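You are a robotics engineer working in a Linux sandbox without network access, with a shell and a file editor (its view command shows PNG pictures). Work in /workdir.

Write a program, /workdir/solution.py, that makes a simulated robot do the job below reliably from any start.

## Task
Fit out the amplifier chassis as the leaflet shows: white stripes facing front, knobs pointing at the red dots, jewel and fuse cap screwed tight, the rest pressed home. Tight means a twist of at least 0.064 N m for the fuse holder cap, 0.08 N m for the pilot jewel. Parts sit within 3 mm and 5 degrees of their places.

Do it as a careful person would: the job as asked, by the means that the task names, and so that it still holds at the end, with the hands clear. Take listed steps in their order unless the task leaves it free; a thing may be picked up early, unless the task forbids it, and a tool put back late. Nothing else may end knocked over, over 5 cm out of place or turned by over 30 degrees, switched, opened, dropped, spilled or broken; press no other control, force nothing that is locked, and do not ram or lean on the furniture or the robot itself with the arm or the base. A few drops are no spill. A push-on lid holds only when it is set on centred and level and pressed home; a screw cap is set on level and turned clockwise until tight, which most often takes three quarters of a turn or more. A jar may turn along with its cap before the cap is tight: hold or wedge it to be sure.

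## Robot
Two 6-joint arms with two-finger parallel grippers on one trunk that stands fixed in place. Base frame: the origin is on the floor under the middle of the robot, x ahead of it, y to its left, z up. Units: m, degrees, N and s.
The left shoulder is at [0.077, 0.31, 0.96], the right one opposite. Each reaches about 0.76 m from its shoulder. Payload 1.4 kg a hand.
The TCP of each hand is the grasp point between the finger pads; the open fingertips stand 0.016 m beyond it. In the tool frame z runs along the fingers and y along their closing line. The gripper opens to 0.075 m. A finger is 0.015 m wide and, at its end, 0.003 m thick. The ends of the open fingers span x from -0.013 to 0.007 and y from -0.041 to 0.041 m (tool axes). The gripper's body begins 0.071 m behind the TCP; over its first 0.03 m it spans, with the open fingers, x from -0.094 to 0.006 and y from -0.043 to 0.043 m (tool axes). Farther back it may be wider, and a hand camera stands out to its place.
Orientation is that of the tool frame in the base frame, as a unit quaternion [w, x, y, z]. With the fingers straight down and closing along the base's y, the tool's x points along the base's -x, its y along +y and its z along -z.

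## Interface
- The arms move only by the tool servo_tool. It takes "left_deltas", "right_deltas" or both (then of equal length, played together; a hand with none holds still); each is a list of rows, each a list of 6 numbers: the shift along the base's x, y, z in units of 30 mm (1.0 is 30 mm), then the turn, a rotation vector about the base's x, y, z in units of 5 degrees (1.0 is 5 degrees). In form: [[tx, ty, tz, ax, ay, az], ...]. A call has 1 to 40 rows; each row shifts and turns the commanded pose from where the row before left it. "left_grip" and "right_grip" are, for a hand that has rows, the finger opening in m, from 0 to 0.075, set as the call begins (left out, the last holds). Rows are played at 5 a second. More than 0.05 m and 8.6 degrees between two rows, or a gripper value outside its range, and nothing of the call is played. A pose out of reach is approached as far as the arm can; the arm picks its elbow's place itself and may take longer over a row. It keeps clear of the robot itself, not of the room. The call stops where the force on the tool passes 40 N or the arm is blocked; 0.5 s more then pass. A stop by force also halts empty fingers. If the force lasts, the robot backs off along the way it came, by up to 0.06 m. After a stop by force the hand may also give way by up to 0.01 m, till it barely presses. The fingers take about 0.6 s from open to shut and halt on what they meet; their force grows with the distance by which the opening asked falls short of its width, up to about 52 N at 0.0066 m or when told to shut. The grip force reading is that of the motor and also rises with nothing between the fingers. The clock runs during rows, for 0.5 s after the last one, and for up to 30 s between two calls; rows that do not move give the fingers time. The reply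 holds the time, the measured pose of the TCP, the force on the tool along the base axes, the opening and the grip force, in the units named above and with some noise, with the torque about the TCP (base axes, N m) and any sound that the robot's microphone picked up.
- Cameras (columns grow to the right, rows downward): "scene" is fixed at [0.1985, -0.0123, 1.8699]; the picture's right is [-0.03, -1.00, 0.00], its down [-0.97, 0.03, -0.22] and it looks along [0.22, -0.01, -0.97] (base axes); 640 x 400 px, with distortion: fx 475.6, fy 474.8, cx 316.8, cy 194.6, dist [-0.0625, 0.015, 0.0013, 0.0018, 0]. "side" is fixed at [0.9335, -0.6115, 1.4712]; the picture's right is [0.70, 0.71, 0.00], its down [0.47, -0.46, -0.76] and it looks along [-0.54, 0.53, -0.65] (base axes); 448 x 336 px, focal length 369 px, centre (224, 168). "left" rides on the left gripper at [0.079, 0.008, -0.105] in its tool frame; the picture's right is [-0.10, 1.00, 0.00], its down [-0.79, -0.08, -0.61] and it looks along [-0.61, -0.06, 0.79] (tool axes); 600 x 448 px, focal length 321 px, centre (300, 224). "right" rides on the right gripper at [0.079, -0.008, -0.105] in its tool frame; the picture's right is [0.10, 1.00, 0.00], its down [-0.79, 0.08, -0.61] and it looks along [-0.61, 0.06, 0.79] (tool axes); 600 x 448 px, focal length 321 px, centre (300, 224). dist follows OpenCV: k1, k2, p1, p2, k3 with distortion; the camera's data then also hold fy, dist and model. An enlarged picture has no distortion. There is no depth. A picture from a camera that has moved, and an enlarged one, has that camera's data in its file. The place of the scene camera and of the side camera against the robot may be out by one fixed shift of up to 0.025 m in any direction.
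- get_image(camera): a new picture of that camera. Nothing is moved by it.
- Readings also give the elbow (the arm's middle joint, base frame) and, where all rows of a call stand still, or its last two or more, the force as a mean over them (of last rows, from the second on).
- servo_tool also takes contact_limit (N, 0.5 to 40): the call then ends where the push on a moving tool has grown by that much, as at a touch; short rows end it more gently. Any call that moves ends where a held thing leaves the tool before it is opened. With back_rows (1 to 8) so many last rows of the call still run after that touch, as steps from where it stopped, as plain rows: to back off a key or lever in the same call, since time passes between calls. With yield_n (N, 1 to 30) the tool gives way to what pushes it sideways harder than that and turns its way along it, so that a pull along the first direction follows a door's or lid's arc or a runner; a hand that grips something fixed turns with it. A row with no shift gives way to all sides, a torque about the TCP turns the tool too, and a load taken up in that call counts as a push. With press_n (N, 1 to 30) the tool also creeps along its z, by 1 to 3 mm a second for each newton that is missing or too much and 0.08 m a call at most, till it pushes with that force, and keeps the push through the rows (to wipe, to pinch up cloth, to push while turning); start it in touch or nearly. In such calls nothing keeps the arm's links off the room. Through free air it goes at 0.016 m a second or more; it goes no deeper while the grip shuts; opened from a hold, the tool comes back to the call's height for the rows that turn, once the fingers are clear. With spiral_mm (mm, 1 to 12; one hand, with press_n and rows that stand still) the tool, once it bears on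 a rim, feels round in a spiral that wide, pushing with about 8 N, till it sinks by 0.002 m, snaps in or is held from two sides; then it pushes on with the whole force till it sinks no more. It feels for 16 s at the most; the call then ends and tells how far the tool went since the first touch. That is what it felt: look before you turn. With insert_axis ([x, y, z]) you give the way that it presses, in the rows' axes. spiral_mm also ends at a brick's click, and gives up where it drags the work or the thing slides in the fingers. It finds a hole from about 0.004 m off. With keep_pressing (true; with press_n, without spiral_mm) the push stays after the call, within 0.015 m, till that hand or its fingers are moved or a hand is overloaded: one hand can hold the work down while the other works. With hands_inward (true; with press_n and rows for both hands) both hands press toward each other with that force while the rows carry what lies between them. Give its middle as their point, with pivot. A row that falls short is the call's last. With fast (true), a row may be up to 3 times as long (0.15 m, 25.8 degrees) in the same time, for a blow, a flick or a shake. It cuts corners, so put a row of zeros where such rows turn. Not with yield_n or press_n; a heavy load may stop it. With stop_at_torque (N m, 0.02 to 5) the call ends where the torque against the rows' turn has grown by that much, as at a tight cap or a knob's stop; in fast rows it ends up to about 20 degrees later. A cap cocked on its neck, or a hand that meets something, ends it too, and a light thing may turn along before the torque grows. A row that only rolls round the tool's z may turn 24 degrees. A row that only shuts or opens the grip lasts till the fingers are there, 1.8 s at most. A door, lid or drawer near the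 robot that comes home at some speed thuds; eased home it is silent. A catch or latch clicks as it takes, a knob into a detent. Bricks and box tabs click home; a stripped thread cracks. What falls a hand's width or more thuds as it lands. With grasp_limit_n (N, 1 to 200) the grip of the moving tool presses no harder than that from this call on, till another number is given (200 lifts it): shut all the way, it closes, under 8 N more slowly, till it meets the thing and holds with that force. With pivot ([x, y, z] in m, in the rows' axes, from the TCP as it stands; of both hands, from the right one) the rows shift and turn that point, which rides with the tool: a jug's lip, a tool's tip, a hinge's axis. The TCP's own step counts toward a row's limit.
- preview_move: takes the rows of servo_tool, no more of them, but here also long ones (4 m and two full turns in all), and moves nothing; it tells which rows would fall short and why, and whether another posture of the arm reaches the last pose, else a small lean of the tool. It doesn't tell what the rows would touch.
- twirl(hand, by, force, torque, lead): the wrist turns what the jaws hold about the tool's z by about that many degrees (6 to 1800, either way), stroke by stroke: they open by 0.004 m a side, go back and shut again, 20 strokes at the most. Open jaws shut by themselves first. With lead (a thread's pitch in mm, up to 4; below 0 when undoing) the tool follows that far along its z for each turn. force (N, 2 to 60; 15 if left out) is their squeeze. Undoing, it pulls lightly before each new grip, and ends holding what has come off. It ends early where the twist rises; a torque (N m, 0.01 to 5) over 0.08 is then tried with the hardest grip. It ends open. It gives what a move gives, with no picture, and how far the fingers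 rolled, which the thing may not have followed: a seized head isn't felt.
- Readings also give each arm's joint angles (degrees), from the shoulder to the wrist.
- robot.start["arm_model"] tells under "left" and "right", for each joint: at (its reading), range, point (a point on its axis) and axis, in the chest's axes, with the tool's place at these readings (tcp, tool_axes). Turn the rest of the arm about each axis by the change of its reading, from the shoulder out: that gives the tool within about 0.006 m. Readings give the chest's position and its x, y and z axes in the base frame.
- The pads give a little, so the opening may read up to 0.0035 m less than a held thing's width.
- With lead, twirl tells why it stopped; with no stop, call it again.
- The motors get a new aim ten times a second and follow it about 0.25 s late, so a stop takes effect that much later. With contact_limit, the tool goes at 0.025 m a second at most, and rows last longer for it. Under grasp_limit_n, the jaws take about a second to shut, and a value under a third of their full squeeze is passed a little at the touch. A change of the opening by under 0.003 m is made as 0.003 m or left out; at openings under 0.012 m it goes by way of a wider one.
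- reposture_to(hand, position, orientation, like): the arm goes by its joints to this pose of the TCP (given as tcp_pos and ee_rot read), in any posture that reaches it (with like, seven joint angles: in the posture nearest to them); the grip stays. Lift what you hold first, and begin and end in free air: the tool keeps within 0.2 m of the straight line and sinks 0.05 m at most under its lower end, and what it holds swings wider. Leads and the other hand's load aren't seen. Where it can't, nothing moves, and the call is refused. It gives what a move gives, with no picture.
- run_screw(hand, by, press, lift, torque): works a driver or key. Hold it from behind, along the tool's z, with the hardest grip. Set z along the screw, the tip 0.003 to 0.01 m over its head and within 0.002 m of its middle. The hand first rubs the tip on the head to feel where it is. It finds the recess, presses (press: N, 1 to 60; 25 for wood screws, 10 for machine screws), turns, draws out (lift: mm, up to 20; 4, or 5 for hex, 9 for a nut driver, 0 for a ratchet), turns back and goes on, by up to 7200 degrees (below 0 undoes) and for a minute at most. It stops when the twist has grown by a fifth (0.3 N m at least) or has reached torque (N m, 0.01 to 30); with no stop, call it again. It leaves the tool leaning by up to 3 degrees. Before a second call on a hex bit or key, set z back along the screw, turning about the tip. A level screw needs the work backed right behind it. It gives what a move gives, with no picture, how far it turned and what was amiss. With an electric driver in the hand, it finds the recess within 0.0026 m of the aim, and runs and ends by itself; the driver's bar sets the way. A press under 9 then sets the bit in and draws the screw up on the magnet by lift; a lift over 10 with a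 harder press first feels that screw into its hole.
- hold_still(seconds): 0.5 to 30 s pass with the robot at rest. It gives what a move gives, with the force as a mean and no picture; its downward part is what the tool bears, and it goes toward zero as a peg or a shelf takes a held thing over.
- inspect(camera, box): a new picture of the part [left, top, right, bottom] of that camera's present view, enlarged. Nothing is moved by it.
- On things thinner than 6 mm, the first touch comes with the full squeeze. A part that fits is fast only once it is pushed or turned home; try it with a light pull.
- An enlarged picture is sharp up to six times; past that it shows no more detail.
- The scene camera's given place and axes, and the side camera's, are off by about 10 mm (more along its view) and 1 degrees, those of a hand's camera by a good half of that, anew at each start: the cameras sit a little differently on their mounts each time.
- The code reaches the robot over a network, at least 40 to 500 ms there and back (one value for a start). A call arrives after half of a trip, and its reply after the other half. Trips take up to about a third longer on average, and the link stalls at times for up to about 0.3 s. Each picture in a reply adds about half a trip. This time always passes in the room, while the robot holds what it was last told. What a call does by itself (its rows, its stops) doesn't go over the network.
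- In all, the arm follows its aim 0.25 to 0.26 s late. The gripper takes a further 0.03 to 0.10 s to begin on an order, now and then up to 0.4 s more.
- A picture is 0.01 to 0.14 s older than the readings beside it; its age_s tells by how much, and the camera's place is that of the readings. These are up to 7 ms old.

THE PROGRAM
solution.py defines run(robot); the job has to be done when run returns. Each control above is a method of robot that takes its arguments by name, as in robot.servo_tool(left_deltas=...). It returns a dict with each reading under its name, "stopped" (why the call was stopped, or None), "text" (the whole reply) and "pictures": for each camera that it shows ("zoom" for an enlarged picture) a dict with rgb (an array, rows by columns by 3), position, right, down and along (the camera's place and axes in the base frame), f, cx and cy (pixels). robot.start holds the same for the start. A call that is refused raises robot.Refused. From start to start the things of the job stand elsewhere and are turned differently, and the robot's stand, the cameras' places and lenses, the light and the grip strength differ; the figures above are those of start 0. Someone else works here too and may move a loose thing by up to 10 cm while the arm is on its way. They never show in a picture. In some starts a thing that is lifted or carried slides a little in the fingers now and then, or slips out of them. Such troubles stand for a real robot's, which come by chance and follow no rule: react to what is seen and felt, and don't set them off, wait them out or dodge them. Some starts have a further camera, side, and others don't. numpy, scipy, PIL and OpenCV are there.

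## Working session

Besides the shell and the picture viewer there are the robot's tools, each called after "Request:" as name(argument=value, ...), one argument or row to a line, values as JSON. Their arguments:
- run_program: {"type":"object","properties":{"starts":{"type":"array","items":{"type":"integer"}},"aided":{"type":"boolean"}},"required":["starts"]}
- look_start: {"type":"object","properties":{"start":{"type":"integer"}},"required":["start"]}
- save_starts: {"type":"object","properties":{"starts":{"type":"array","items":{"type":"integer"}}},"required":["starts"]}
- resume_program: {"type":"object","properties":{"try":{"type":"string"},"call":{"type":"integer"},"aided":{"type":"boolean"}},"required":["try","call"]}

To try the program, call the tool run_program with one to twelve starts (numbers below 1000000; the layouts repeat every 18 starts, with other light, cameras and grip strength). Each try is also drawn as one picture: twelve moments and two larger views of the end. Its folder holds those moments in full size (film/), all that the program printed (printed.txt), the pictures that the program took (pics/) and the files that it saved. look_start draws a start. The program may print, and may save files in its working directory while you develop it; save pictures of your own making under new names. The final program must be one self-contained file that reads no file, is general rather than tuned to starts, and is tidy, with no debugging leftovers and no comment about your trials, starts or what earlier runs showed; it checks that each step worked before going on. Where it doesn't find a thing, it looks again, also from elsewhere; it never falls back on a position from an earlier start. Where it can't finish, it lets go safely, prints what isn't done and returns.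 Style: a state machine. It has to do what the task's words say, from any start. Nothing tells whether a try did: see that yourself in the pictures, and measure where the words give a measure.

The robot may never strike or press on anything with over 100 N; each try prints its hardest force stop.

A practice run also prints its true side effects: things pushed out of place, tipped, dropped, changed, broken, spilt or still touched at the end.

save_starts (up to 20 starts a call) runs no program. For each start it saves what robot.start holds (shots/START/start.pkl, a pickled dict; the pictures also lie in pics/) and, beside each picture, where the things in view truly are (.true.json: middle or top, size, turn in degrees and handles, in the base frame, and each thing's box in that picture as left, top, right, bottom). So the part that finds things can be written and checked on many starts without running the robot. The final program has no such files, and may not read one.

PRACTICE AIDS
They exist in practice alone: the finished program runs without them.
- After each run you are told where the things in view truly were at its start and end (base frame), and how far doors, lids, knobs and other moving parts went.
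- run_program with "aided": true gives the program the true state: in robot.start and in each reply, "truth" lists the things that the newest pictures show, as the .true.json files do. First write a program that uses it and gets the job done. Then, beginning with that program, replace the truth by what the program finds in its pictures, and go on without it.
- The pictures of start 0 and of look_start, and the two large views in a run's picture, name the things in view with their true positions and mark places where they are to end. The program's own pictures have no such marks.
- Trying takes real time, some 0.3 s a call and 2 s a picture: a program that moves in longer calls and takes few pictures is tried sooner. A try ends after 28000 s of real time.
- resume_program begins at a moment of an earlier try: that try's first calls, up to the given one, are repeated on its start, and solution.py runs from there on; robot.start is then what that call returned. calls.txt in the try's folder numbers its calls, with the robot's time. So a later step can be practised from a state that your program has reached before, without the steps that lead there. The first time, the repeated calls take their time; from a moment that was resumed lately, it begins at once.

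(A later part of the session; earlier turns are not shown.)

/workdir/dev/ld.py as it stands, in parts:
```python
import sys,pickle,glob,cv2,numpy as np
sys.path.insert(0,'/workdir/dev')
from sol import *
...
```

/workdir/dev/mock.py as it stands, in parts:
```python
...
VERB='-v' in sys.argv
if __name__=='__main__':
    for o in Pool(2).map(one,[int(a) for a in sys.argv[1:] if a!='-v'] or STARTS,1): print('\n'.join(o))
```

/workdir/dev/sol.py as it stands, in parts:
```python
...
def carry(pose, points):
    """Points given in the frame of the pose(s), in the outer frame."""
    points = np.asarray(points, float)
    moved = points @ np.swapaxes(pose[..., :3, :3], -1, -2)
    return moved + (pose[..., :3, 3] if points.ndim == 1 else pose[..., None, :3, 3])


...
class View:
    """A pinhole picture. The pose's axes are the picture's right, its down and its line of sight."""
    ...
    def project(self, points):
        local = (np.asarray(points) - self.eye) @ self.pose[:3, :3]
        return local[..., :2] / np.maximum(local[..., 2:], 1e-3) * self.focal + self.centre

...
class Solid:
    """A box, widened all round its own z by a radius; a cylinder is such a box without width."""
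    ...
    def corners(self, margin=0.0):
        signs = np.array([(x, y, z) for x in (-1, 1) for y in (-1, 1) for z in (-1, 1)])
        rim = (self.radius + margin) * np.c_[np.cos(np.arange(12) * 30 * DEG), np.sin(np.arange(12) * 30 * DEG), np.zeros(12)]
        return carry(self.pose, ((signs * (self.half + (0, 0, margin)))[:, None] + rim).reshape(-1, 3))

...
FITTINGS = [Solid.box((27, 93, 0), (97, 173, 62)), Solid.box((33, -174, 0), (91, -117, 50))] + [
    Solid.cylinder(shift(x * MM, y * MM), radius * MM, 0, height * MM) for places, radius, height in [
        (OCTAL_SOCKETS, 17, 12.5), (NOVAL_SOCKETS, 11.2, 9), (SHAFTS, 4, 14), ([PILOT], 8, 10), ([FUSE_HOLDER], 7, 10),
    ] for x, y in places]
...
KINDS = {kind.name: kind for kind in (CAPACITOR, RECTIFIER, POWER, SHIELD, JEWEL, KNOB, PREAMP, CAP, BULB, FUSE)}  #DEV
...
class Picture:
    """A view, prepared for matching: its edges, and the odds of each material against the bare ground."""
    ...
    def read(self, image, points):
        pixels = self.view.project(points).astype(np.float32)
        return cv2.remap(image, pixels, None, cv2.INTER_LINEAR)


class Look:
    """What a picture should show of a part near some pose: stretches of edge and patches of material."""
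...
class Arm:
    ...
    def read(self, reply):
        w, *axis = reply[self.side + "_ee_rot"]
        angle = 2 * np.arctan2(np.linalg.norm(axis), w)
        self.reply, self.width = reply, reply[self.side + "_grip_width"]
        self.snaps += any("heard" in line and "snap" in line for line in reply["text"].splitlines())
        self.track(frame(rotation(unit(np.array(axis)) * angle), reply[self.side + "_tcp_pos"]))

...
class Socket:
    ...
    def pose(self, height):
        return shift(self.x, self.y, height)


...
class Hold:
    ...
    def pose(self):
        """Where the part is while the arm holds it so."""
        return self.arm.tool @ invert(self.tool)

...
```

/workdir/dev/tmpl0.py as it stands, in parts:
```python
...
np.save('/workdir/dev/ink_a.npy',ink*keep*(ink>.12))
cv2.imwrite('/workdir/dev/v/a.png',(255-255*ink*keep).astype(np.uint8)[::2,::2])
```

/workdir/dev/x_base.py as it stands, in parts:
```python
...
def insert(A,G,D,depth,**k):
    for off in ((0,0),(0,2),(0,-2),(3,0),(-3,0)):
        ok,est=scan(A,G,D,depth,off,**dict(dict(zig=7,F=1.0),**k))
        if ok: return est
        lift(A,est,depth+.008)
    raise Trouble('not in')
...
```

```bash
cd /workdir; cat src/60_plan.py; cat src/20_view.py | cut -c1-170 | grep -v '^    "[A-Za-z0-9+/=]*"' | head -n 200
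```

```text
# ---------------------------------------------------------------------------------------------
# Choosing how to take a part. Costs are rough risks: about 1 for a tight spot, 2 for a put-down.
# ---------------------------------------------------------------------------------------------

PUT_DOWN = 2.0


def spun(pose, step):
    """The pose, turned about its own z in steps all the way round."""
    return pose[..., None, :, :] @ turn(2, np.arange(0, 360, step) * DEG)


def rate(arm, tools, widths, solids, rise=0.0):
    """The cost of bringing the tool to each pose, with its fingers round these widths, and of then raising it."""
    shape, widths = tools.shape[:-2], np.broadcast_to(widths, tools.shape[:-2]).ravel()
    tools = tools.reshape(-1, 4, 4)
    able, room = np.flatnonzero(tools[:, 2, 2] < -.15), np.full(len(tools), np.pi)
    for before, after in [(shift(z=rise), np.eye(4)), (np.eye(4), shift(z=-STANDOFF)), (np.eye(4), np.eye(4))]:
        q = arm.model.motor_angles(before @ tools[able] @ after, exact=False)
        room[able] = np.minimum(room[able], joint_room(q))
        able, q = able[room[able] > 3 * DEG], q[room[able] > 3 * DEG]
    body = clearance(np.concatenate([carry_balls(tools[able], BODY), arm_balls(arm.model.base, q)[:, -2:]], 1), solids)
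    able, body = able[body > 3 * MM], body[body > 3 * MM]
    narrow, wide = (clearance(carry_balls(tools[able], finger_balls(widths[able] + margin)), solids, 6 * MM)
                    for margin in (3 * MM, 10 * MM))
    costs = np.full(len(tools), np.inf)
    costs[able] = np.where(narrow > -.5 * MM, (4 * DEG / room[able]) ** 2 + np.exp(1 - body / (4 * MM))
                           + 1.2 * np.exp(-np.abs(narrow) / (1.5 * MM)) + np.clip(.2 - wide / (6 * MM), 0, .8), np.inf)
    return costs.reshape(shape)


@dataclass
class Grasps:
    """Ways to hold a part: poses of the tool in the part's frame, the widths between the fingers and their costs."""
    tools: np.ndarray
    widths: np.ndarray
    costs: np.ndarray

    @classmethod
    def of(cls, kind):
        rows = []
        for depth, cost in [(15 * MM, 0), (10 * MM, .1), (6 * MM, .4), (3 * MM, 1.2)]:
            for roll in turn(2, [0, np.pi]):
                reach = roll @ shift(z=depth - FINGERTIP)
                for slant in np.r_[0:70:7, 70:131:10] * DEG:
                    for height, width in kind.holds:
                        tool = shift(z=height) @ turn(1, np.pi - slant) @ reach
                        rows += [(spin @ tool, width, cost) for spin in spun(np.eye(4), 180 if kind is KNOB else 360)]
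                if kind in (PREAMP, SHIELD):
                    by_its_ends = frame([[0, 0, 1], [1, 0, 0], [0, 1, 0]], (0, 0, kind.length / 2))
                    rows.append((by_its_ends @ reach, kind.length, cost + .4))
        tools, widths, costs = map(np.array, zip(*rows))
        fits = clearance(carry_balls(tools, finger_balls(widths + MM)), kind.bulk) > -.2 * MM
        fits &= clearance(carry_balls(tools, BODY), kind.bulk) > 4 * MM
        return cls(tools[fits], widths[fits], costs[fits])

    def rate(self, arm, poses, solids, rise=0.0):
        """The cost of each grasp (columns) on a part at each pose (rows)."""
        tools = poses[:, None] @ self.tools
        return rate(arm, tools, self.widths, solids, rise) + self.costs + 4 * tools[..., 2, 1] ** 2

    def failure_costs(self, poses, failures):
        """What it costs that a grasp is much like the tool poses that have failed."""
        offs = [invert(failed) @ poses[:, None] @ self.tools for failed in failures]
        return sum(2 * np.exp(-(length(off[..., :3, 3]) / .015) ** 2 - 10 * (2 - np.abs(off[..., 1, 1]) - off[..., 2, 2]))
                   for off in offs)

    def slant_costs(self, scale):
        """What it costs that the fingers don't point along the part, as they should to push it."""
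        slants = np.arccos(np.clip(-self.tools[:, 2, 2], -1, 1))
        return np.where(slants < 83 * DEG, (slants / scale) ** 2, np.inf)


def put_downs(kind, solids):
    """Poses in front of the chassis in which a part can be put down, and which of them are alike."""
    spots = shift(*np.array([(x, y, TABLE) for x in (-.21, -.175) for y in np.arange(-.15, .16, .05)]).T)
    poses, groups = np.zeros((0, 4, 4)), np.zeros(0, int)
    if kind is not KNOB:
        poses = (spun(spots, 30) @ turn(1, 90 * DEG) @ shift(z=-kind.length / 2)).reshape(-1, 4, 4)
        poses, groups = lowered(kind, poses, []), np.arange(len(poses))
    if kind in (KNOB, CAP, JEWEL, SHIELD):
        standing = spun(spots, 20).reshape(-1, 4, 4)
        alike = np.arange(len(standing)) // (1 if kind is KNOB else 18)
        poses, groups = np.concatenate([poses, standing]), np.r_[groups, len(groups) + alike]
    free = clearance(carry_balls(poses, kind.balls), [solid for solid in solids if solid is not TABLE_TOP]) > .015
    return poses[free], groups[free]


def rate_seats(arm, grasps, socket, solids):
    """The poses in which a part can go into the socket, and their cost with each grasp."""
    seats = spun(socket.pose(socket.free), 10)
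    costs = grasps.rate(arm, seats, solids, socket.rim - socket.free + .02) + grasps.slant_costs(75 * DEG)
    return seats, costs + np.abs(heading(seats))[:, None] * (1.5 if socket.kind is KNOB else 0)


def rate_picks(arm, grasps, part, bench):
    """The turns of a resting part about its axis that make no difference, and the cost of each grasp at them."""
    spins = np.eye(4)[None]
    if part.kind is not KNOB:
        spins = spun(turn(2, np.arctan2(-part.pose[2, 1], -part.pose[2, 0])), 10)
    poses = part.pose @ spins
    return spins, grasps.rate(arm, poses, bench.solids(part), LIFT) + grasps.failure_costs(poses, part.failures)


def plan_carry(arms, grasps, parts, socket, bench):
    """How to take one of the parts, the pose to carry it to, and whether that is in the socket.

    Where no one grasp is good at both ends, the pose is a put-down from which the rest is easier.
    """
    solids = bench.solids()
    picks = [[rate_picks(arm, grasps, part, bench) for arm in arms] for part in parts]
    starts = np.array([[costs for _, costs in row] for row in picks])
    seats = [rate_seats(arm, grasps, socket, solids) for arm in arms]
    targets, table = seats[0][0], np.array([costs for _, costs in seats])
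    goals = len(targets)
    if (starts.min(2) + table.min(1)).min() > PUT_DOWN + 1:
        stations, groups = put_downs(socket.kind, solids)
        costs = np.array([grasps.rate(arm, stations, solids, LIFT) for arm in arms])
        targets, direct = np.concatenate([targets, stations]), table
        for _ in range(2):
            onward = np.full(groups.max(initial=0) + 1, np.inf)
            np.minimum.at(onward, groups, (costs + table.min(1)[:, None]).min((0, 2)))
            table = np.concatenate([direct, costs + onward[groups, None] + PUT_DOWN], 1)
    totals = starts + table.min(1)[:, None]
    if not np.isfinite(totals.min()):
        return None
    which, side, spin, grasp = np.unravel_index(np.argmin(totals), totals.shape)
    target, spin = np.argmin(table[side, :, grasp]), picks[which][side][0][spin]
    trace("plan", socket.kind.name, (socket.kind.middle(parts[which].pose) / MM).round(), arms[side].side, "slant", round(np.degrees(np.arccos(-grasps.tools[grasp, 2, 2]))), "tool", (grasps.tools[grasp, :3, 3] / MM).round(), f"roll {(parts[which].pose @ spin @ grasps.tools[grasp])[2, 1]:.2f} start {starts[which, side, :, grasp].min():.2f} total {totals.min():.2f}", "direct" if target < goals else f"via {(socket.kind.middle(targets[target]) / MM).round()} {targets[target, :3, 2].round(1)}")  #DEV
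    hold = Hold(arms[side], parts[which], spin @ grasps.tools[grasp], grasps.widths[grasp])
    return hold, targets[target] @ invert(spin), target < goals


def plan_release(hold, socket, solids):
    """The best pose in the socket for a part as it is held, if any; without a socket, the best put-down."""
    spin = np.eye(4) if hold.part.kind is KNOB else turn(2, np.arctan2(hold.tool[1, 2], hold.tool[0, 2]))
    grasp = Grasps((invert(spin) @ hold.tool)[None], np.array([hold.width]), np.zeros(1))
    if socket:
        poses, costs = rate_seats(hold.arm, grasp, socket, solids)
        costs += 3 * np.abs(heading(poses @ invert(hold.pose @ spin)))[:, None]
    else:
        poses = put_downs(hold.part.kind, solids)[0]
        costs = grasp.rate(hold.arm, poses, solids, LIFT)
    return poses[np.argmin(costs)] @ invert(spin) if np.isfinite(costs).any() else None


def plan_stroke(arms, grasps, part, angle, bench):
    """How to hold a part in its socket to press it and turn it by an angle, and how much of that one stroke does."""
    step, options = 5, []
    poses, solids = spun(part.pose, step), bench.solids(part)
    for arm in arms:
        costs = grasps.rate(arm, poses, solids) + grasps.slant_costs(50 * DEG)
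        worst = costs + grasps.failure_costs(poses, part.failures)
        if part.kind is KNOB:
            worst[1:] = np.inf
        for count in range(1 + min(int(np.ceil(abs(angle) / DEG / step)), 36)):
            worst = np.maximum(worst, np.roll(costs, -int(np.sign(angle)) * count, 0))
            spin, grasp = np.unravel_index(np.argmin(worst), worst.shape)
            done = min(count * step * DEG, abs(angle))
            if np.isfinite(worst.min()) and (done or not angle):
                hold = Hold(arm, part, turn(2, spin * step * DEG) @ grasps.tools[grasp], grasps.widths[grasp])
                strokes = min(abs(angle), 2 * np.pi) / done if done else 0
                options.append((worst.min() + 1.2 * strokes, hold, np.sign(angle) * done))
    if not options:
        raise Trouble("no way to take hold of it in its socket")
    return min(options, key=lambda option: option[0])[1:]


def plan_drag(arms, grasps, part, bench):
    """An arm, the pose of its shut fingers behind a lying part, and the shift that takes that to a better place."""
    kind, solids, options = part.kind, bench.solids(part), []
    leans = (spun(np.eye(4), 15)[:, None] @ turn(1, np.pi - np.arange(0, 50, 8) * DEG)).reshape(-1, 4, 4)
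    for axis in unit(part.pose[:3, 2] * (1, 1, 0)) * np.array([[1], [-1]]):
        tips = np.array([kind.middle(part.pose) - axis * (kind.length / 2 + behind) + np.cross(UP, axis) * aside + UP * above
                         for behind in np.arange(8, 27, 6) * MM for aside in np.array([-.6, -.3, 0, .3, .6]) * kind.radius
                         for above in np.array([-.2, .25]) * kind.radius])
        tools = (shift(*tips.T)[:, None] @ leans @ shift(z=-FINGERTIP)).reshape(-1, 4, 4)
        starts = np.array([rate(arm, tools, 0, bench.solids()) for arm in arms])
        tools, starts = tools[np.isfinite(starts).any(0)], starts[:, np.isfinite(starts).any(0)]
        for way in carry(turn(2, np.array([0, -6, 6]) * DEG), axis) if len(tools) else ():
            costs = starts + 3 * length(way - axis)
            for distance in np.arange(.025, .13, .025):
                pose, pull = shift(*way * distance) @ part.pose, way * (distance + .008)
                if clearance(carry_balls(pose, kind.balls * (1, 1, 1, .6)), solids) < 0 or kind.middle(pose)[0] < -.22:
                    break
                costs = np.maximum(costs, [rate(arm, shift(*pull) @ tools, 0, solids) for arm in arms])
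                side, best = np.unravel_index(np.argmin(costs), costs.shape)
                if np.isfinite(costs.min()):
                    afterwards = min(grasps.rate(arm, spun(pose, 10), solids, LIFT).min() for arm in arms)
                    afterwards = min(afterwards, 10 + 30 * kind.middle(pose)[0])
                    options.append((costs.min() + afterwards + 3 * distance, arms[side], tools[best], pull))
    trace("drag", *[f"{option[0]:.1f}@{(option[3] / MM).round()}" for option in options])  #DEV
    return min(options, key=lambda option: option[0])[1:] if options else None


# ---------------------------------------------------------------------------------------------
# Pictures, and where they were taken from
# ---------------------------------------------------------------------------------------------

@dataclass
class View:
    rgb: np.ndarray
    focal: float
    centre: np.ndarray
    pose: np.ndarray

    @classmethod
    def of(cls, picture):
        axes = np.array([picture["right"], picture["down"], picture["along"]], float).T
        left, _, right = np.linalg.svd(axes)
        return cls(picture["rgb"], picture["f"], np.array([picture["cx"], picture["cy"]]) - .5,
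                   frame(left @ right, picture["position"]))

    def at(self, pose):
        return View(self.rgb, self.focal, self.centre, pose)

    @property
    def size(self):
        return np.array(self.rgb.shape[1::-1])

    @property
    def eye(self):
        return self.pose[:3, 3]

    @property
    def matrix(self):
        """The 3 x 4 projection matrix."""
        lens = np.array([[self.focal, 0, self.centre[0]], [0, self.focal, self.centre[1]], [0, 0, 1]])
        return lens @ invert(self.pose)[:3]

    def depth(self, points):
        return (np.asarray(points) - self.eye) @ self.pose[:3, 2]

    def project(self, points):
        local = (np.asarray(points) - self.eye) @ self.pose[:3, :3]
        return local[..., :2] / np.maximum(local[..., 2:], 1e-3) * self.focal + self.centre

    def shows(self, pixels, border=0):
        return ((pixels >= border) & (pixels <= self.size - 1 - border)).all(-1)

    def on_level(self, pixels, height):
        """Where the rays through these pixels meet the level plane at that height."""
        flat = (np.asarray(pixels, float) - self.centre) / self.focal
        rays = flat @ self.pose[:3, :2].T + self.pose[:3, 2]
        return self.eye + rays * (height - self.eye[2]) / rays[..., 2:]

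    def paint(self, mask, points, value):
        """Sets the mask where it shows the convex hull of the points."""
        hull = cv2.convexHull(np.clip(self.project(points), -2e4, 2e4).round().astype(np.int32))
        cv2.fillConvexPoly(mask, hull, value)

    def homography(self, other):
        """Maps this view's pixels to those of another one that is taken from the same place."""
        return other.matrix[:, :3] @ np.linalg.inv(self.matrix[:, :3])


def top_view(eye, height, low, high, resolution):
    pose = frame([[0, -1, 0], [-1, 0, 0], [0, 0, -1]], eye)
    size = np.ceil((np.array(high) - low)[::-1] * resolution).astype(int)
    centre = (np.array(high) - eye[:2])[::-1] * resolution
    return View(np.zeros((size[1], size[0], 3), np.uint8), resolution * (eye[2] - height), centre, pose)


def stitch(target, tiles):
    for tile in tiles:
        mapping, size = target.homography(tile), tuple(target.size)
        picture = cv2.warpPerspective(tile.rgb, mapping, size, flags=cv2.WARP_INVERSE_MAP | cv2.INTER_CUBIC,
                                      borderMode=cv2.BORDER_REPLICATE)
        shown = cv2.warpPerspective(np.ones(tile.rgb.shape[:2], np.uint8), mapping, size,
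                                    flags=cv2.WARP_INVERSE_MAP | cv2.INTER_NEAREST) > 0
        target.rgb[shown] = np.maximum(picture[shown], 1)
    return target


# The lettering and the dial dots on the top plate: one bit a pixel, 4 pixels a millimetre.
LETTERING = """
@@LETTERING@@
"""


class Lettering:
    TO_PLATE = np.array([[0, -.25 * MM, 99.875 * MM], [-.25 * MM, 0, 179.875 * MM], [0, 0, 0], [0, 0, 1]])
    DOT = 28

    def __init__(self):
        bits = np.frombuffer(zlib.decompress(base64.b64decode(LETTERING)), np.uint8)
        ink = np.unpackbits(bits).reshape(800, 1440)
        self.ink = ink.astype(np.float32)
        self.patches = []
        for x, y, w, h, _ in cv2.connectedComponentsWithStats(cv2.dilate(ink, np.ones((3, 13), np.uint8)))[2][1:]:
            if w < 40:
                self.patches.append((x + (w - self.DOT) // 2, y + (h - self.DOT) // 2, self.DOT, self.DOT))
            else:
                count = round(w / 55)
                self.patches += [(x + i * w // count, y - 4, w // count, h + 8) for i in range(count)]
        self.points = np.array([self.TO_PLATE[:3] @ [x + w / 2 - .5, y + h / 2 - .5, 1] for x, y, w, h in self.patches])

    def guesses(self, view, span, rolls, scales):
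        """Poses near the view's own at which the lettering as a whole lines up, the best first."""
        shrink = min(1.0, 600 * view.depth((-.03, 0, 0)) / view.focal)
        grey = cv2.resize(view.rgb[..., 1], None, fx=shrink, fy=shrink, interpolation=cv2.INTER_AREA).astype(np.float32)
        paper = cv2.morphologyEx(grey, cv2.MORPH_CLOSE, np.ones((4, 4), np.uint8))
        ground = cv2.erode(paper, np.ones((7, 7), np.uint8))
        marks = np.minimum((paper - grey) / (paper + 30), .25) * (ground > .7 * paper) * (ground > 60)
        marks = cv2.GaussianBlur(marks, (0, 0), 1.5)
        marks -= cv2.GaussianBlur(marks, (0, 0), 6)
        focal, soft = view.focal * shrink, cv2.GaussianBlur(self.ink, (0, 0), 3)
        rim, found = int(span * focal), []
        canvas = np.array([[shrink, 0, rim + (shrink - 1) / 2], [0, shrink, rim + (shrink - 1) / 2], [0, 0, 1]])
        for roll in rolls:
            for scale in scales:
                pose = shift(*(scale - 1) * view.eye) @ turn(2, roll) @ view.pose
                model = cv2.warpPerspective(soft, canvas @ view.at(pose).matrix @ self.TO_PLATE,
                                            (grey.shape[1] + 2 * rim, grey.shape[0] + 2 * rim))
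                model = cv2.GaussianBlur(model, (0, 0), 1.2)
                score = cv2.matchTemplate(model, marks, cv2.TM_CCORR) / np.sqrt((model ** 2).sum() + 1e-6)
                for _ in range(3):
                    _, best, _, (u, v) = cv2.minMaxLoc(score)
                    cv2.circle(score, (u, v), 6, 0, -1)
                    middle = view.at(pose).project((-.03, 0, 0))
                    rays = unit(np.c_[(middle + np.array([[0, 0], [rim - u, rim - v]]) / shrink - view.centre) / view.focal, [1, 1]])
                    found.append((best, pose @ frame(rotation(np.cross(rays[1], rays[0])))))
        return [pose for _, pose in sorted(found, key=lambda item: -item[0])]

    def match(self, view, grey, radius, least):
        """Points of the plate and their pixels, sought within `radius` quarter millimetres."""
        mapping = view.matrix @ self.TO_PLATE
        points, pixels = [], []
        for point, (x, y, w, h) in zip(self.points, self.patches):
            corners = np.array([[x, y, 1], [x + w, y, 1], [x, y + h, 1], [x + w, y + h, 1]]) @ mapping.T
            if corners[:, 2].min() < .02 or (w == self.DOT and radius > 16):
                continue
            corners = corners[:, :2] / corners[:, 2:]
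            if not view.shows(corners).all():
                continue
            steps = np.array([(corners[1] - corners[0]) / w, (corners[2] - corners[0]) / h])
            blur = np.maximum(.8 * np.sqrt(np.diag(np.linalg.inv(steps @ steps.T))), .8)
            if blur.max() > (6 if w == self.DOT else 9):
                continue
            model = cv2.GaussianBlur(self.ink[y - 16:y + h + 16, x - 16:x + w + 16], (0, 0), blur[0], sigmaY=blur[1])
            window = cv2.warpPerspective(grey, mapping @ [[1, 0, x - radius], [0, 1, y - radius], [0, 0, 1.0]],
                                         (w + 2 * radius, h + 2 * radius), flags=cv2.WARP_INVERSE_MAP | cv2.INTER_CUBIC,
                                         borderMode=cv2.BORDER_REPLICATE)
            score = cv2.matchTemplate(window, -model[16:-16, 16:-16], cv2.TM_CCOEFF_NORMED)
            _, best, _, (u, v) = cv2.minMaxLoc(score)
            if best > least and 0 < u < 2 * radius and 0 < v < 2 * radius:
                off = np.array([u + peak_offset(score[v, u - 1:u + 2]), v + peak_offset(score[v - 1:v + 2, u])]) - radius
                points.append(point)
                pixels.append(view.project(point + self.TO_PLATE[:3, :2] @ off))
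        return np.array(points), np.array(pixels)

    def refine(self, view, spread, wide=True):
        """The view's true pose, its covariance in the camera's axes and the number of marks seen.

        `spread` tells how far the view's own pose may be off, as a distance and an angle.
        """
        grey = view.rgb[..., 1].astype(np.float32)
        spread, six = np.repeat(spread, 3), np.zeros(6)
        rounds = [(36, 3, .5), (20, 2, .6), (10, .7, .7), (6, .4, .8)]
        for radius, tolerance, least in rounds[0 if wide else 1:]:
            points, pixels = self.match(view.at(view.pose @ nudge(six)), grey, radius, least)
            if len(points) < 4:
                return None

            def misfit(six):
                errors = (view.at(view.pose @ nudge(six)).project(points) - pixels).ravel() / tolerance
                return np.r_[np.sign(errors) * np.sqrt(np.log1p(errors ** 2)), six / spread]

            fit = least_squares(misfit, six, x_scale=[.2, .2, .2, 1, 1, 1], max_nfev=25, ftol=1e-4)
            six = fit.x
        agreeing = int((np.abs(fit.fun[:-6]).reshape(-1, 2).max(1) < 1.2).sum())
        if agreeing < max(4, .7 * len(points)):
            return None
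        return view.pose @ nudge(six), np.linalg.inv(fit.jac.T @ fit.jac), agreeing

    def locate(self, view, span, rolls, scales, spread):
        """As refine, for a view whose pose may be off by the angle `span`."""
        for pose in self.guesses(view, span, rolls, scales)[:10]:
            found = self.refine(view.at(pose), spread)
            if found and found[2] >= 24:
                return found
        return None


def peak_offset(three):
    return .5 * (three[0] - three[2]) / min(three[0] - 2 * three[1] + three[2], -1e-9)
```

```bash
cd /workdir; cat > dev/rec.py <<'EOF'
import sys,pickle,os,glob
sys.path.insert(0,'/workdir/dev')
from sol import *
import sol
np.set_printoptions(precision=3,suppress=True,linewidth=170)
def load(run):
    out=[]
    with open(f'/workdir/runs/{run}/records.pkl','rb') as f:
        while True:
            try: r=pickle.load(f)
            except EOFError: break
            r['run']=run; r['K']=KINDS[r['kind']]
            if 'solids' in r: r['solids']=[Solid(*s) for s in r['solids']]
            out.append(r)
    return out
def view_of(r,p):
    t=p['tag']; d=f'/workdir/runs/{r["run"]}/'
    path=d+t if isinstance(t,str) else d+f'pics/{t:03d}_zoom.png'
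    return View(cv2.imread(path)[...,::-1].copy(),p['focal'],p['centre'],p['pose'])
def pictures(r): return [Picture(view_of(r,p),p['white'],p['balls']) for p in r['pics']]
def draw(view,kind,pose,scale=1,color=(0,255,0),img=None,solids=()):
    if img is None: img=cv2.resize(view.rgb,None,fx=scale,fy=scale,interpolation=cv2.INTER_CUBIC)
    if pose is not None:
        L=Look(Picture(view,np.array([200,200,200.])),kind,pose)
        for u,v in (view.project(carry(pose,L.points))+.5)*scale-.5: cv2.circle(img,(int(round(u)),int(round(v))),1,color,-1)
    for s in solids:
        pts=s.corners()
        for u,v in (view.project(pts)+.5)*scale-.5:
            if abs(u)<5000 and abs(v)<5000: cv2.circle(img,(int(round(u)),int(round(v))),1,(255,255,0),-1)
    return img
def upright_img(view,img):
    return img[::-1,::-1] if view.pose[2,1]>0 else img
def montage(imgs,cols,w=600,h=448,path='/workdir/dev/v/a.png'):
    rows=(len(imgs)+cols-1)//cols; M=np.zeros((rows*h,cols*w,3),np.uint8)
    for i,im in enumerate(imgs):
        s=min(w/im.shape[1],h/im.shape[0]); im=cv2.resize(np.ascontiguousarray(im),None,fx=s,fy=s,interpolation=cv2.INTER_AREA)
        M[i//cols*h:i//cols*h+im.shape[0],i%cols*w:i%cols*w+im.shape[1]]=im[:h,:w]
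    cv2.imwrite(path,M[...,::-1])
if __name__=='__main__':
    run=sys.argv[1]; ns=[int(x) for x in sys.argv[2:]]
    R=load(run)
    if not ns:
        print([(r['name'],r['n']) for r in R if r['name'] in('held','seated','seen')]); sys.exit()
    imgs=[]
    for r in R:
        if r['n'] in ns and r['name']!='refit':
            for p in r['pics']:
                v=view_of(r,p); im=draw(v,r['K'],r['match'] and r['match']['pose'],solids=FITTINGS[2:])
                im=np.ascontiguousarray(upright_img(v,im)); cv2.putText(im,f"{r['name']} {r['n']}",(5,20),0,.6,(255,255,0),2); imgs.append(im)
    montage(imgs,min(3,len(imgs)))
EOF
python3 dev/rec.py 025_start26 | cut -c1-900
```

```text
[('seen', 55), ('seen', 56), ('seen', 57), ('seen', 59), ('held', 73), ('held', 81), ('seated', 100), ('seen', 109), ('held', 121), ('held', 129), ('held', 138), ('held', 147), ('held', 156), ('held', 165), ('seen', 184), ('seen', 186), ('held', 198), ('held', 206), ('held', 217), ('seated', 238), ('seen', 247), ('held', 261), ('held', 270), ('seated', 288), ('seated', 301), ('seated', 316), ('seated', 329), ('seated', 349), ('seated', 364), ('seated', 379), ('seated', 392), ('seated', 405), ('seated', 420), ('seated', 435), ('seated', 449), ('seated', 463), ('seated', 478), ('seated', 493), ('seated', 507), ('seated', 520), ('seated', 534), ('seated', 547), ('seated', 562), ('seated', 576), ('seated', 589), ('seated', 604), ('seated', 616), ('seated', 630), ('seated', 642), ('seated', 654), ('seated', 669), ('seated', 682), ('seated', 696), ('seated', 711), ('seated', 724), ('seated', 7
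```

```bash
cd /workdir; python3 dev/rec.py 025_start26 100 129 238 288 329
```

```text
[ WARN:0@0.261] global loadsave.cpp:275 findDecoder imread_('/workdir/runs/025_start26/pics/100_zoom.png'): can't open/read file: check file path/integrity
Traceback (most recent call last):
  File "/workdir/dev/rec.py", line 48, in <module>
    v=view_of(r,p); im=draw(v,r['K'],r['match'] and r['match']['pose'],solids=FITTINGS[2:])
  File "/workdir/dev/rec.py", line 19, in view_of
    return View(cv2.imread(path)[...,::-1].copy(),p['focal'],p['centre'],p['pose'])
                ~~~~~~~~~~~~~~~~^^^^^^^^^^
TypeError: 'NoneType' object is not subscriptable
```

View /workdir/dev/v/a.png

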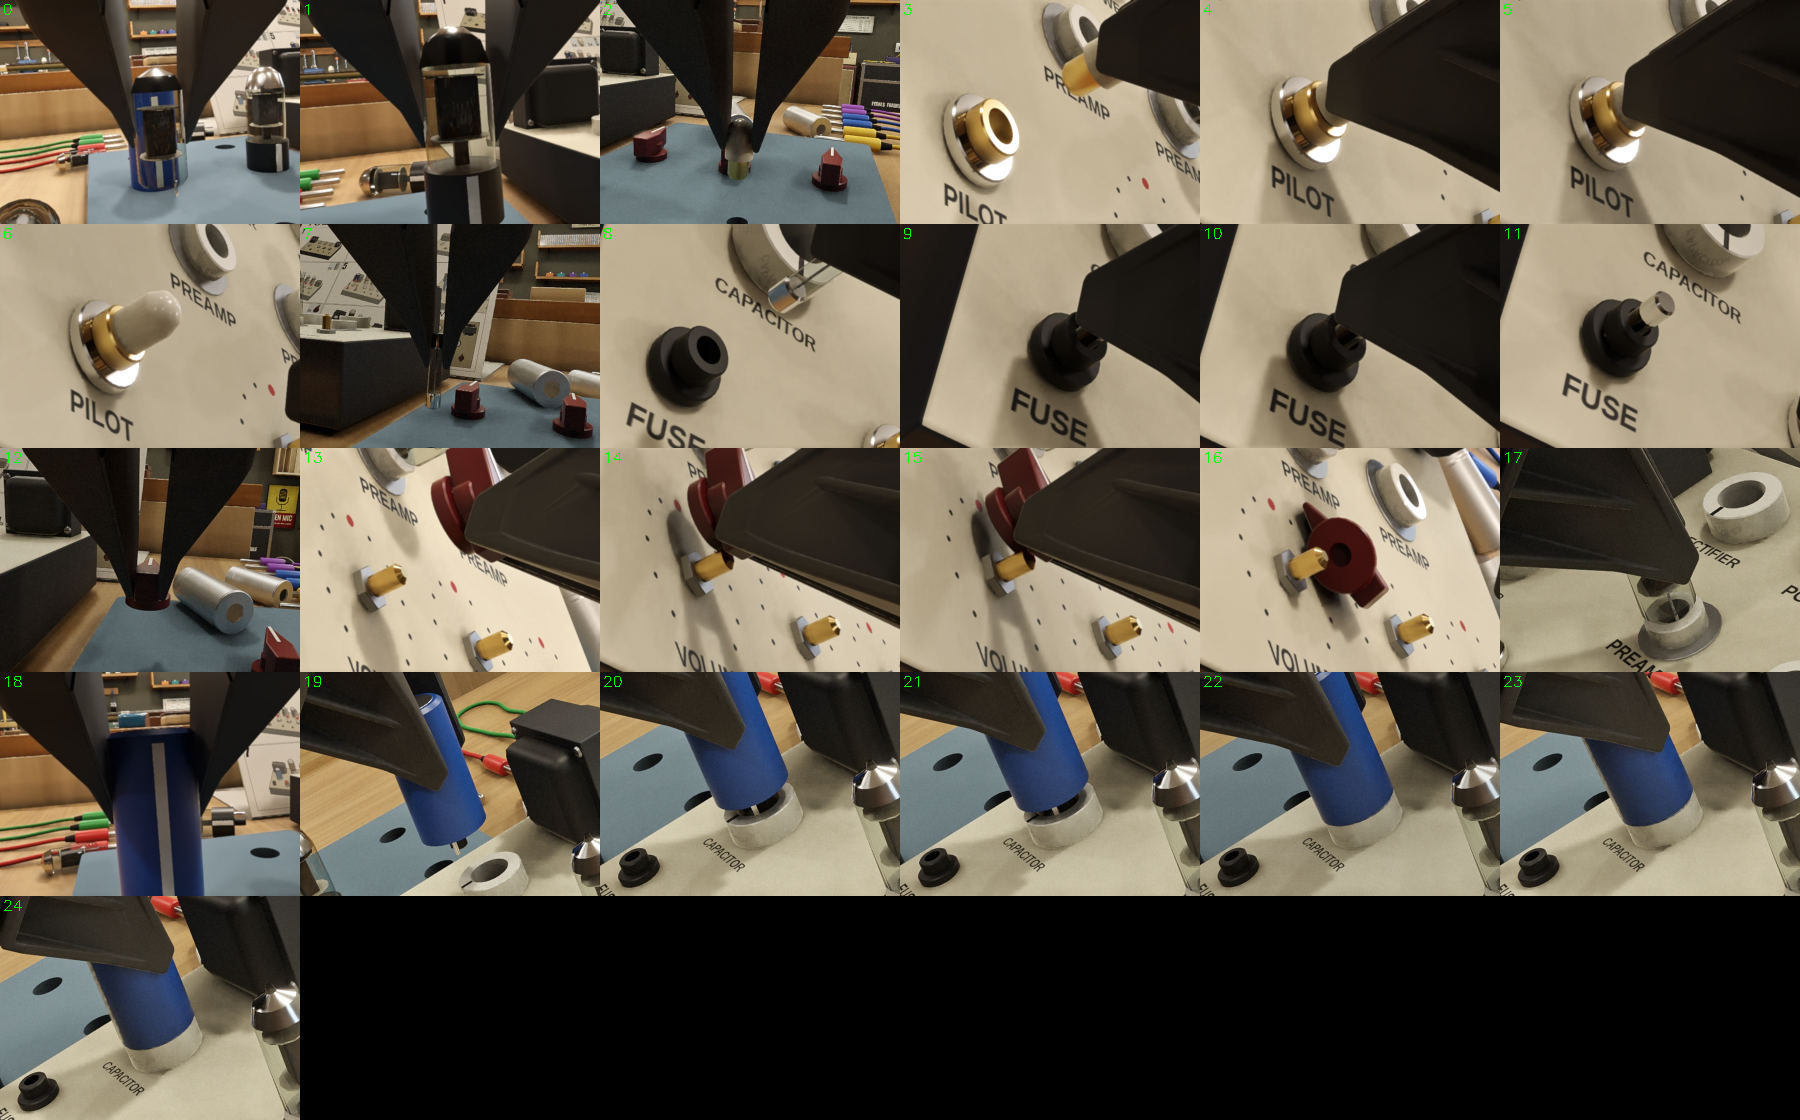

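```bash
cd /workdir; ls runs/025_start26/pics | head -n 30 | tr '\n' ' '; ls runs/025_start26/pics | wc -l; ls runs/025_start26/pics | tail -n 6; grep -n "inspect" runs/025_start26/calls.txt | head -n 5 | cut -c1-200; sed -n 1,4p runs/025_start26/calls.txt | cut -c1-200; du -sh runs; df -h /workdir | tail -n 1
```

```text
000_left.json 000_left.png 000_right.json 000_right.png 000_scene.json 000_scene.png 000_side.json 000_side.png 004_zoom.json 004_zoom.png 005_zoom.json 005_zoom.png 006_zoom.json 006_zoom.png 007_zoom.json 007_zoom.png 008_zoom.json 008_zoom.png 009_zoom.json 009_zoom.png 010_zoom.json 010_zoom.png 011_zoom.json 011_zoom.png 014_zoom.json 014_zoom.png 016_zoom.json 016_zoom.png 018_zoom.json 018_zoom.png 356
816_zoom.json
816_zoom.png
828_zoom.json
828_zoom.png
829_zoom.json
829_zoom.png
3:3 6.8 s inspect
4:4 7.0 s inspect
5:5 7.1 s inspect
6:6 7.3 s inspect
7:7 7.9 s inspect
1 3.4 s servo_tool
2 6.7 s servo_tool
3 6.8 s inspect
4 7.0 s inspect
1.5G	runs
/dev/vda        252G  3.2G   79G   4% /
```

```bash
cd /workdir; sed -i "s/pics\/{t:03d}_zoom/pics\/{t+1:03d}_zoom/" dev/rec.py; python3 dev/rec.py 025_start26 100 129 238 288 329
```

```text
[ WARN:0@0.279] global loadsave.cpp:275 findDecoder imread_('/workdir/runs/025_start26/pics/101_zoom.png'): can't open/read file: check file path/integrity
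Traceback (most recent call last):
  File "/workdir/dev/rec.py", line 48, in <module>
    v=view_of(r,p); im=draw(v,r['K'],r['match'] and r['match']['pose'],solids=FITTINGS[2:])
  File "/workdir/dev/rec.py", line 19, in view_of
    return View(cv2.imread(path)[...,::-1].copy(),p['focal'],p['centre'],p['pose'])
                ~~~~~~~~~~~~~~~~^^^^^^^^^^
TypeError: 'NoneType' object is not subscriptable
```

View /workdir/dev/v/a.png

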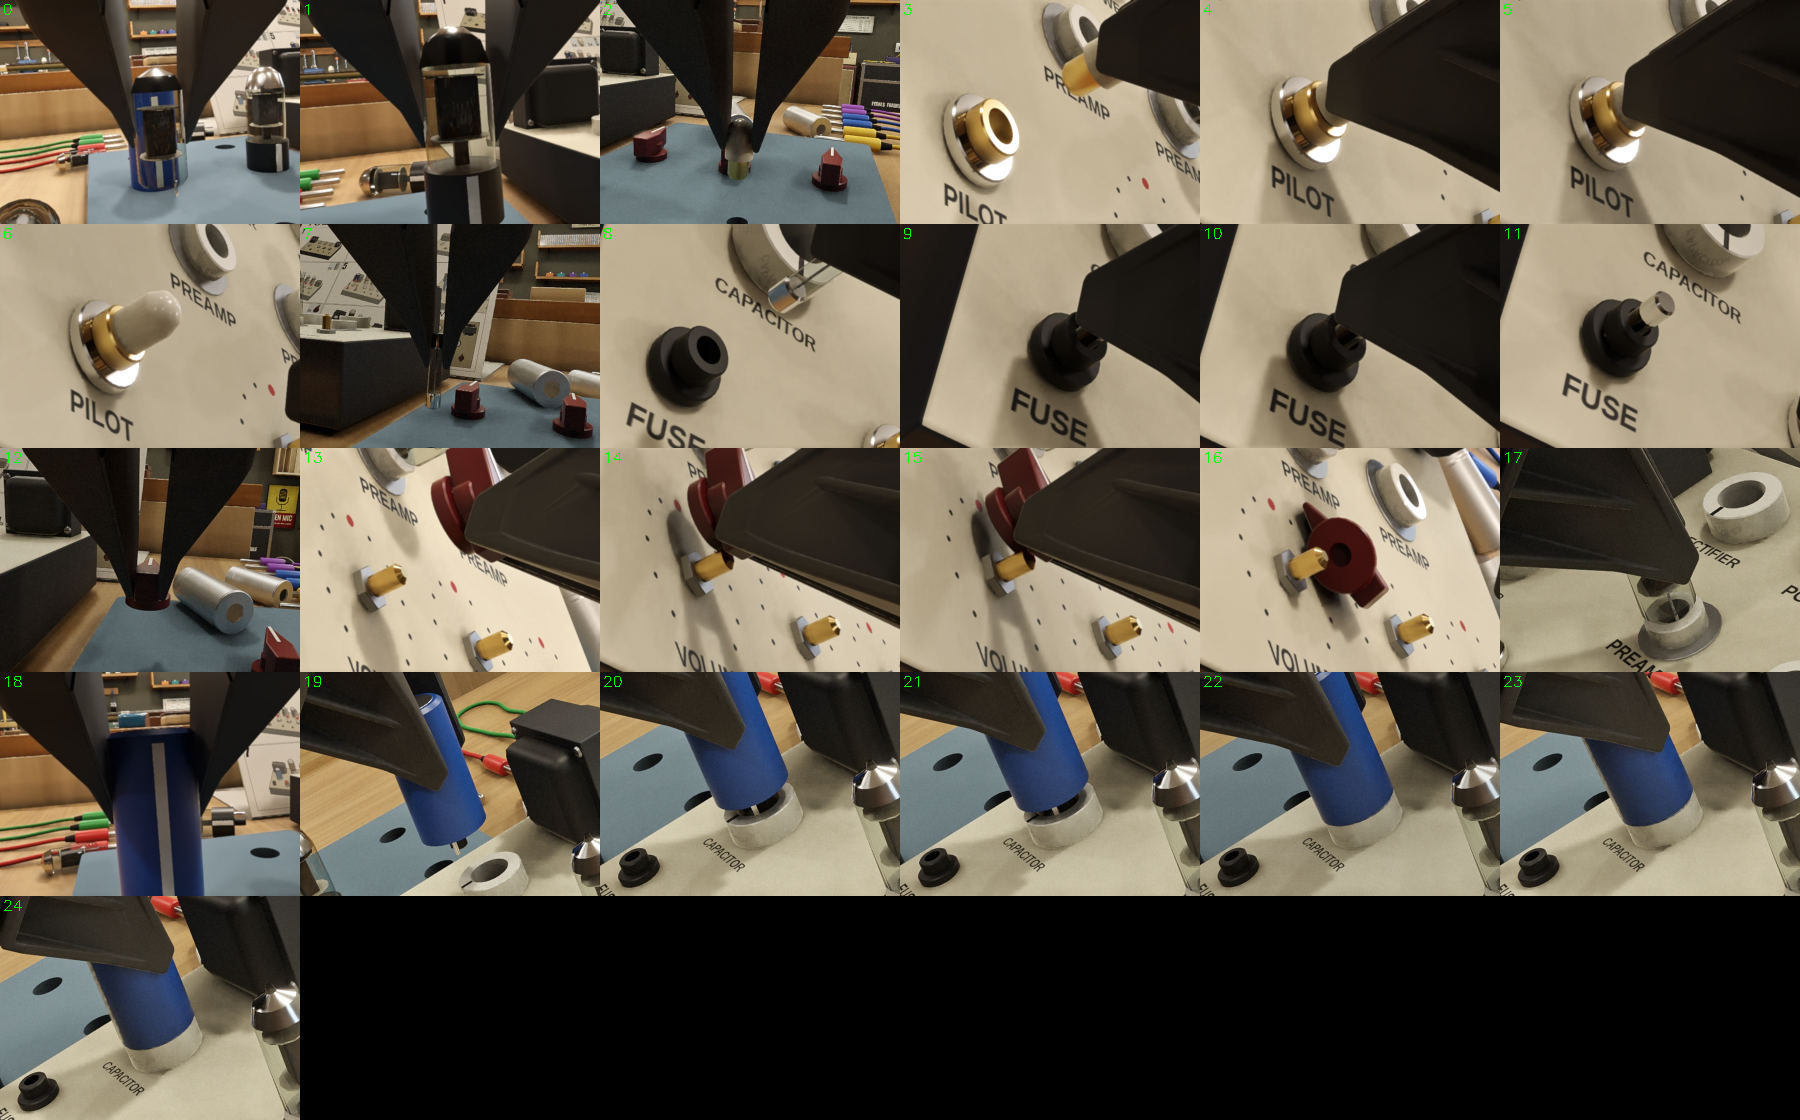

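```bash
cd /workdir; ls runs/025_start26/pics | grep png | cut -c1-3 | head -n 70 | tr '\n' ' '; echo; grep -n "inspect" runs/025_start26/calls.txt | cut -d: -f2 | cut -d' ' -f1 | head -n 66 | tr '\n' ' '; echo; cat runs/025_start26/pics/004_zoom.json | cut -c1-400
```

```text
000 000 000 000 004 005 006 007 008 009 010 011 014 016 018 021 023 026 028 031 033 038 040 042 045 047 050 052 055 057 060 061 062 063 064 065 066 068 069 072 085 086 087 088 097 098 119 120 123 124 125 126 127 128 130 141 142 143 144 152 153 162 163 172 173 182 183 192 193 207 
3 4 5 6 7 8 9 10 12 14 16 18 20 22 24 26 28 31 33 35 37 39 41 43 45 47 49 50 51 52 53 54 55 56 57 59 70 71 72 73 80 81 99 100 102 103 104 105 106 107 109 118 119 120 121 128 129 137 138 146 147 155 156 164 165 178 
{"position": [0.2111, 0.0253, 1.8857], "right": [0.0717, -0.9974, 0.0], "down": [-0.9753, -0.0701, -0.2094], "along": [0.2089, 0.015, -0.9778], "f": 1317.6, "cx": 558.1, "cy": 512.7, "age_s": 0.047}
```

```bash
cd /workdir; python3 - <<'EOF'
import re
s=open('dev/rec.py').read()
s=s.replace("d+f'pics/{t+1:03d}_zoom.png'","names(r['run'])[t]")
s=s.replace("def view_of","""import functools
@functools.cache
def names(run):
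    calls=[int(l.split()[0]) for l in open(f'/workdir/runs/{run}/calls.txt') if 'inspect' in l]
    return dict(zip(calls,sorted(glob.glob(f'/workdir/runs/{run}/pics/*_zoom.png'),key=lambda p:int(os.path.basename(p).split('_')[0]))))
def view_of""")
open('dev/rec.py','w').write(s)
EOF
rm dev/v/a.png; python3 dev/rec.py 025_start26 100 129 238 288 329 && echo ok
```

```text
ok
```

View /workdir/dev/v/a.png

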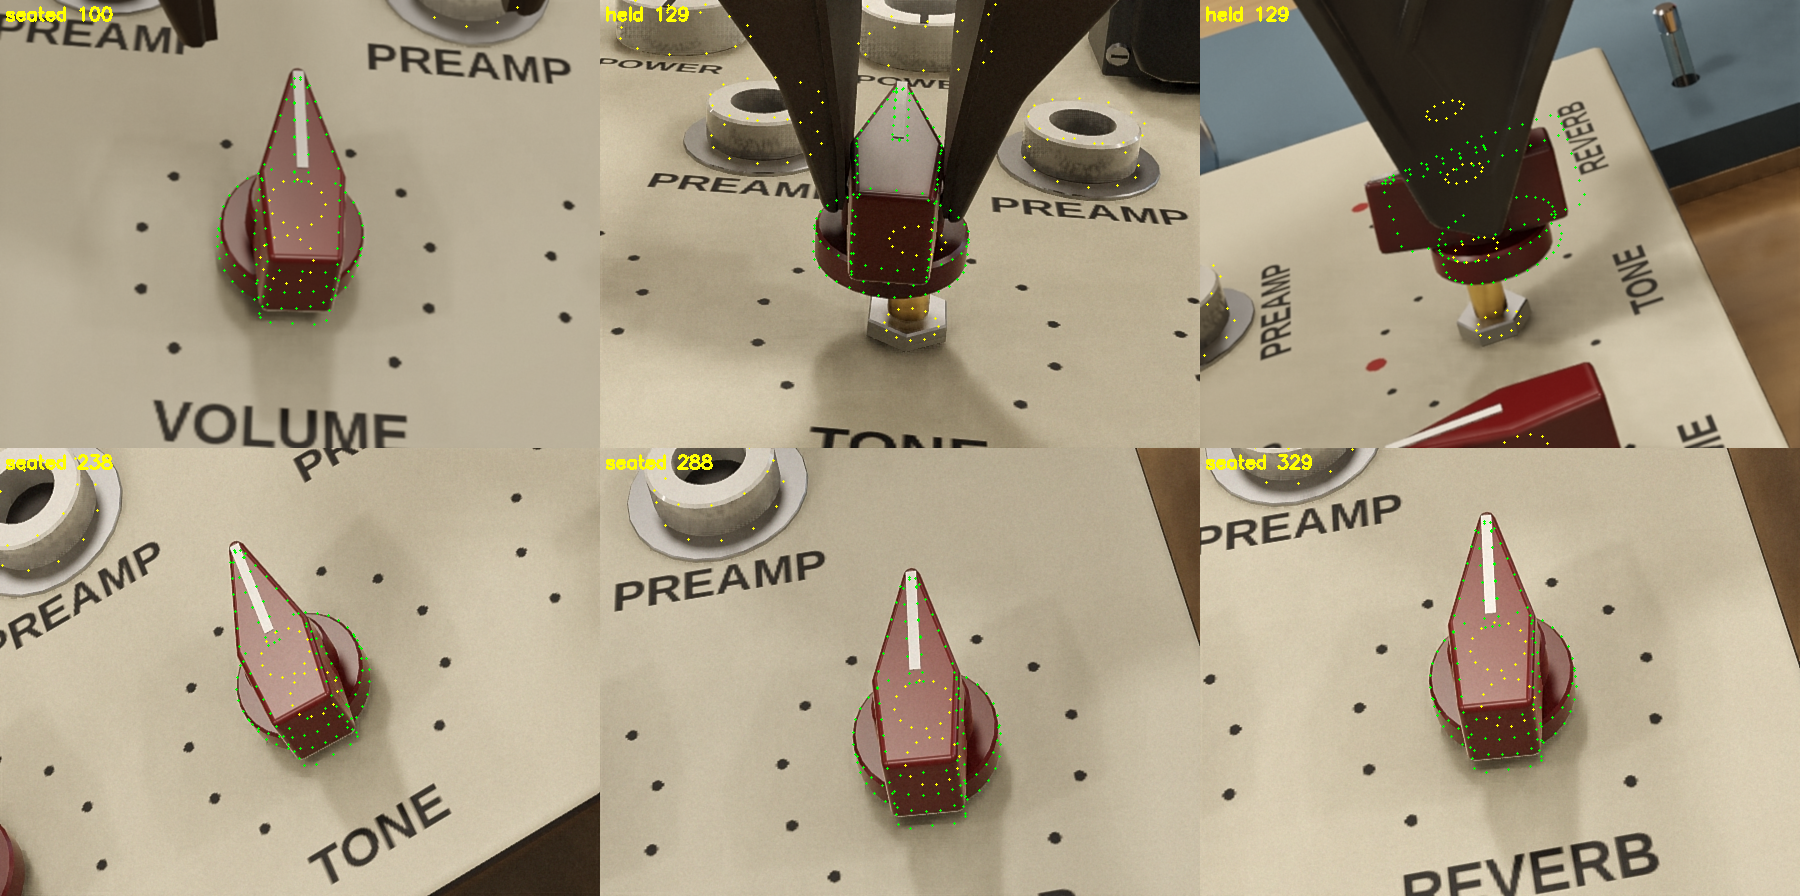

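```bash
cd /workdir; cat > dev/k0.py <<'EOF'
from rec import *
R=load('025_start26')
seen=set()
for r in R:
    for t in r['truths']:
        if t['name'] in('pointer knob',) or 'chassis' in t['name'] or 'shaft' in t['name']:
            key=str({k:v for k,v in t.items() if k not in('box','p')})
            if key not in seen: seen.add(key); print(r['n'],key[:260])
imgs=[]
for n,i in [(59,0),(73,0),(73,1),(81,1),(217,1),(270,1)]:
    r=[r for r in R if r['n']==n and r['name']!='refit'][0]
    v=view_of(r,r['pics'][i]); imgs.append(np.ascontiguousarray(upright_img(v,draw(v,r['K'],r['match']['pose']))))
montage(imgs,3)
EOF
cd dev; python3 k0.py | head -n 24
```

```text
54 {'name': 'pointer knob', 'centre': [0.525, -0.193, 0.765], 'size': [0.021, 0.033, 0.018], 'yaw': -90.0, 'tilt': 0, 'foot_top_z': [0.756, 0.774]}
54 {'name': 'pointer knob', 'centre': [0.525, -0.253, 0.765], 'size': [0.021, 0.033, 0.018], 'yaw': -90.0, 'tilt': 0, 'foot_top_z': [0.756, 0.774]}
73 {'name': 'pointer knob', 'centre': [0.522, 0.036, 0.845], 'size': [0.021, 0.033, 0.018], 'yaw': -90.0, 'tilt': 1, 'foot_top_z': [0.835, 0.854]}
81 {'name': 'pointer knob', 'centre': [0.525, 0.038, 0.811], 'size': [0.021, 0.033, 0.018], 'yaw': -90.0, 'tilt': 1, 'foot_top_z': [0.802, 0.821]}
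100 {'name': 'pointer knob', 'centre': [0.526, 0.038, 0.81], 'size': [0.021, 0.033, 0.018], 'yaw': -87.0, 'tilt': 0, 'foot_top_z': [0.801, 0.819]}
261 {'name': 'pointer knob', 'centre': [0.521, -0.088, 0.844], 'size': [0.021, 0.033, 0.018], 'yaw': -90.0, 'tilt': 1, 'foot_top_z': [0.834, 0.853]}
270 {'name': 'pointer knob', 'centre': [0.525, -0.086, 0.811], 'size': [0.021, 0.033, 0.018], 'yaw': -91.0, 'tilt': 1, 'foot_top_z': [0.802, 0.821]}
288 {'name': 'pointer knob', 'centre': [0.525, -0.086, 0.81], 'size': [0.021, 0.033, 0.018], 'yaw': -95.0, 'tilt': 0, 'foot_top_z': [0.801, 0.819]}
379 {'name': 'pointer knob', 'centre': [0.525, 0.038, 0.81], 'size': [0.021, 0.033, 0.018], 'yaw': -87.0, 'tilt': 0, 'foot_top_z': [0.801, 0.819]}
642 {'name': 'pointer knob', 'centre': [0.526, -0.086, 0.81], 'size': [0.021, 0.033, 0.018], 'yaw': -95.0, 'tilt': 0, 'foot_top_z': [0.801, 0.819]}
```

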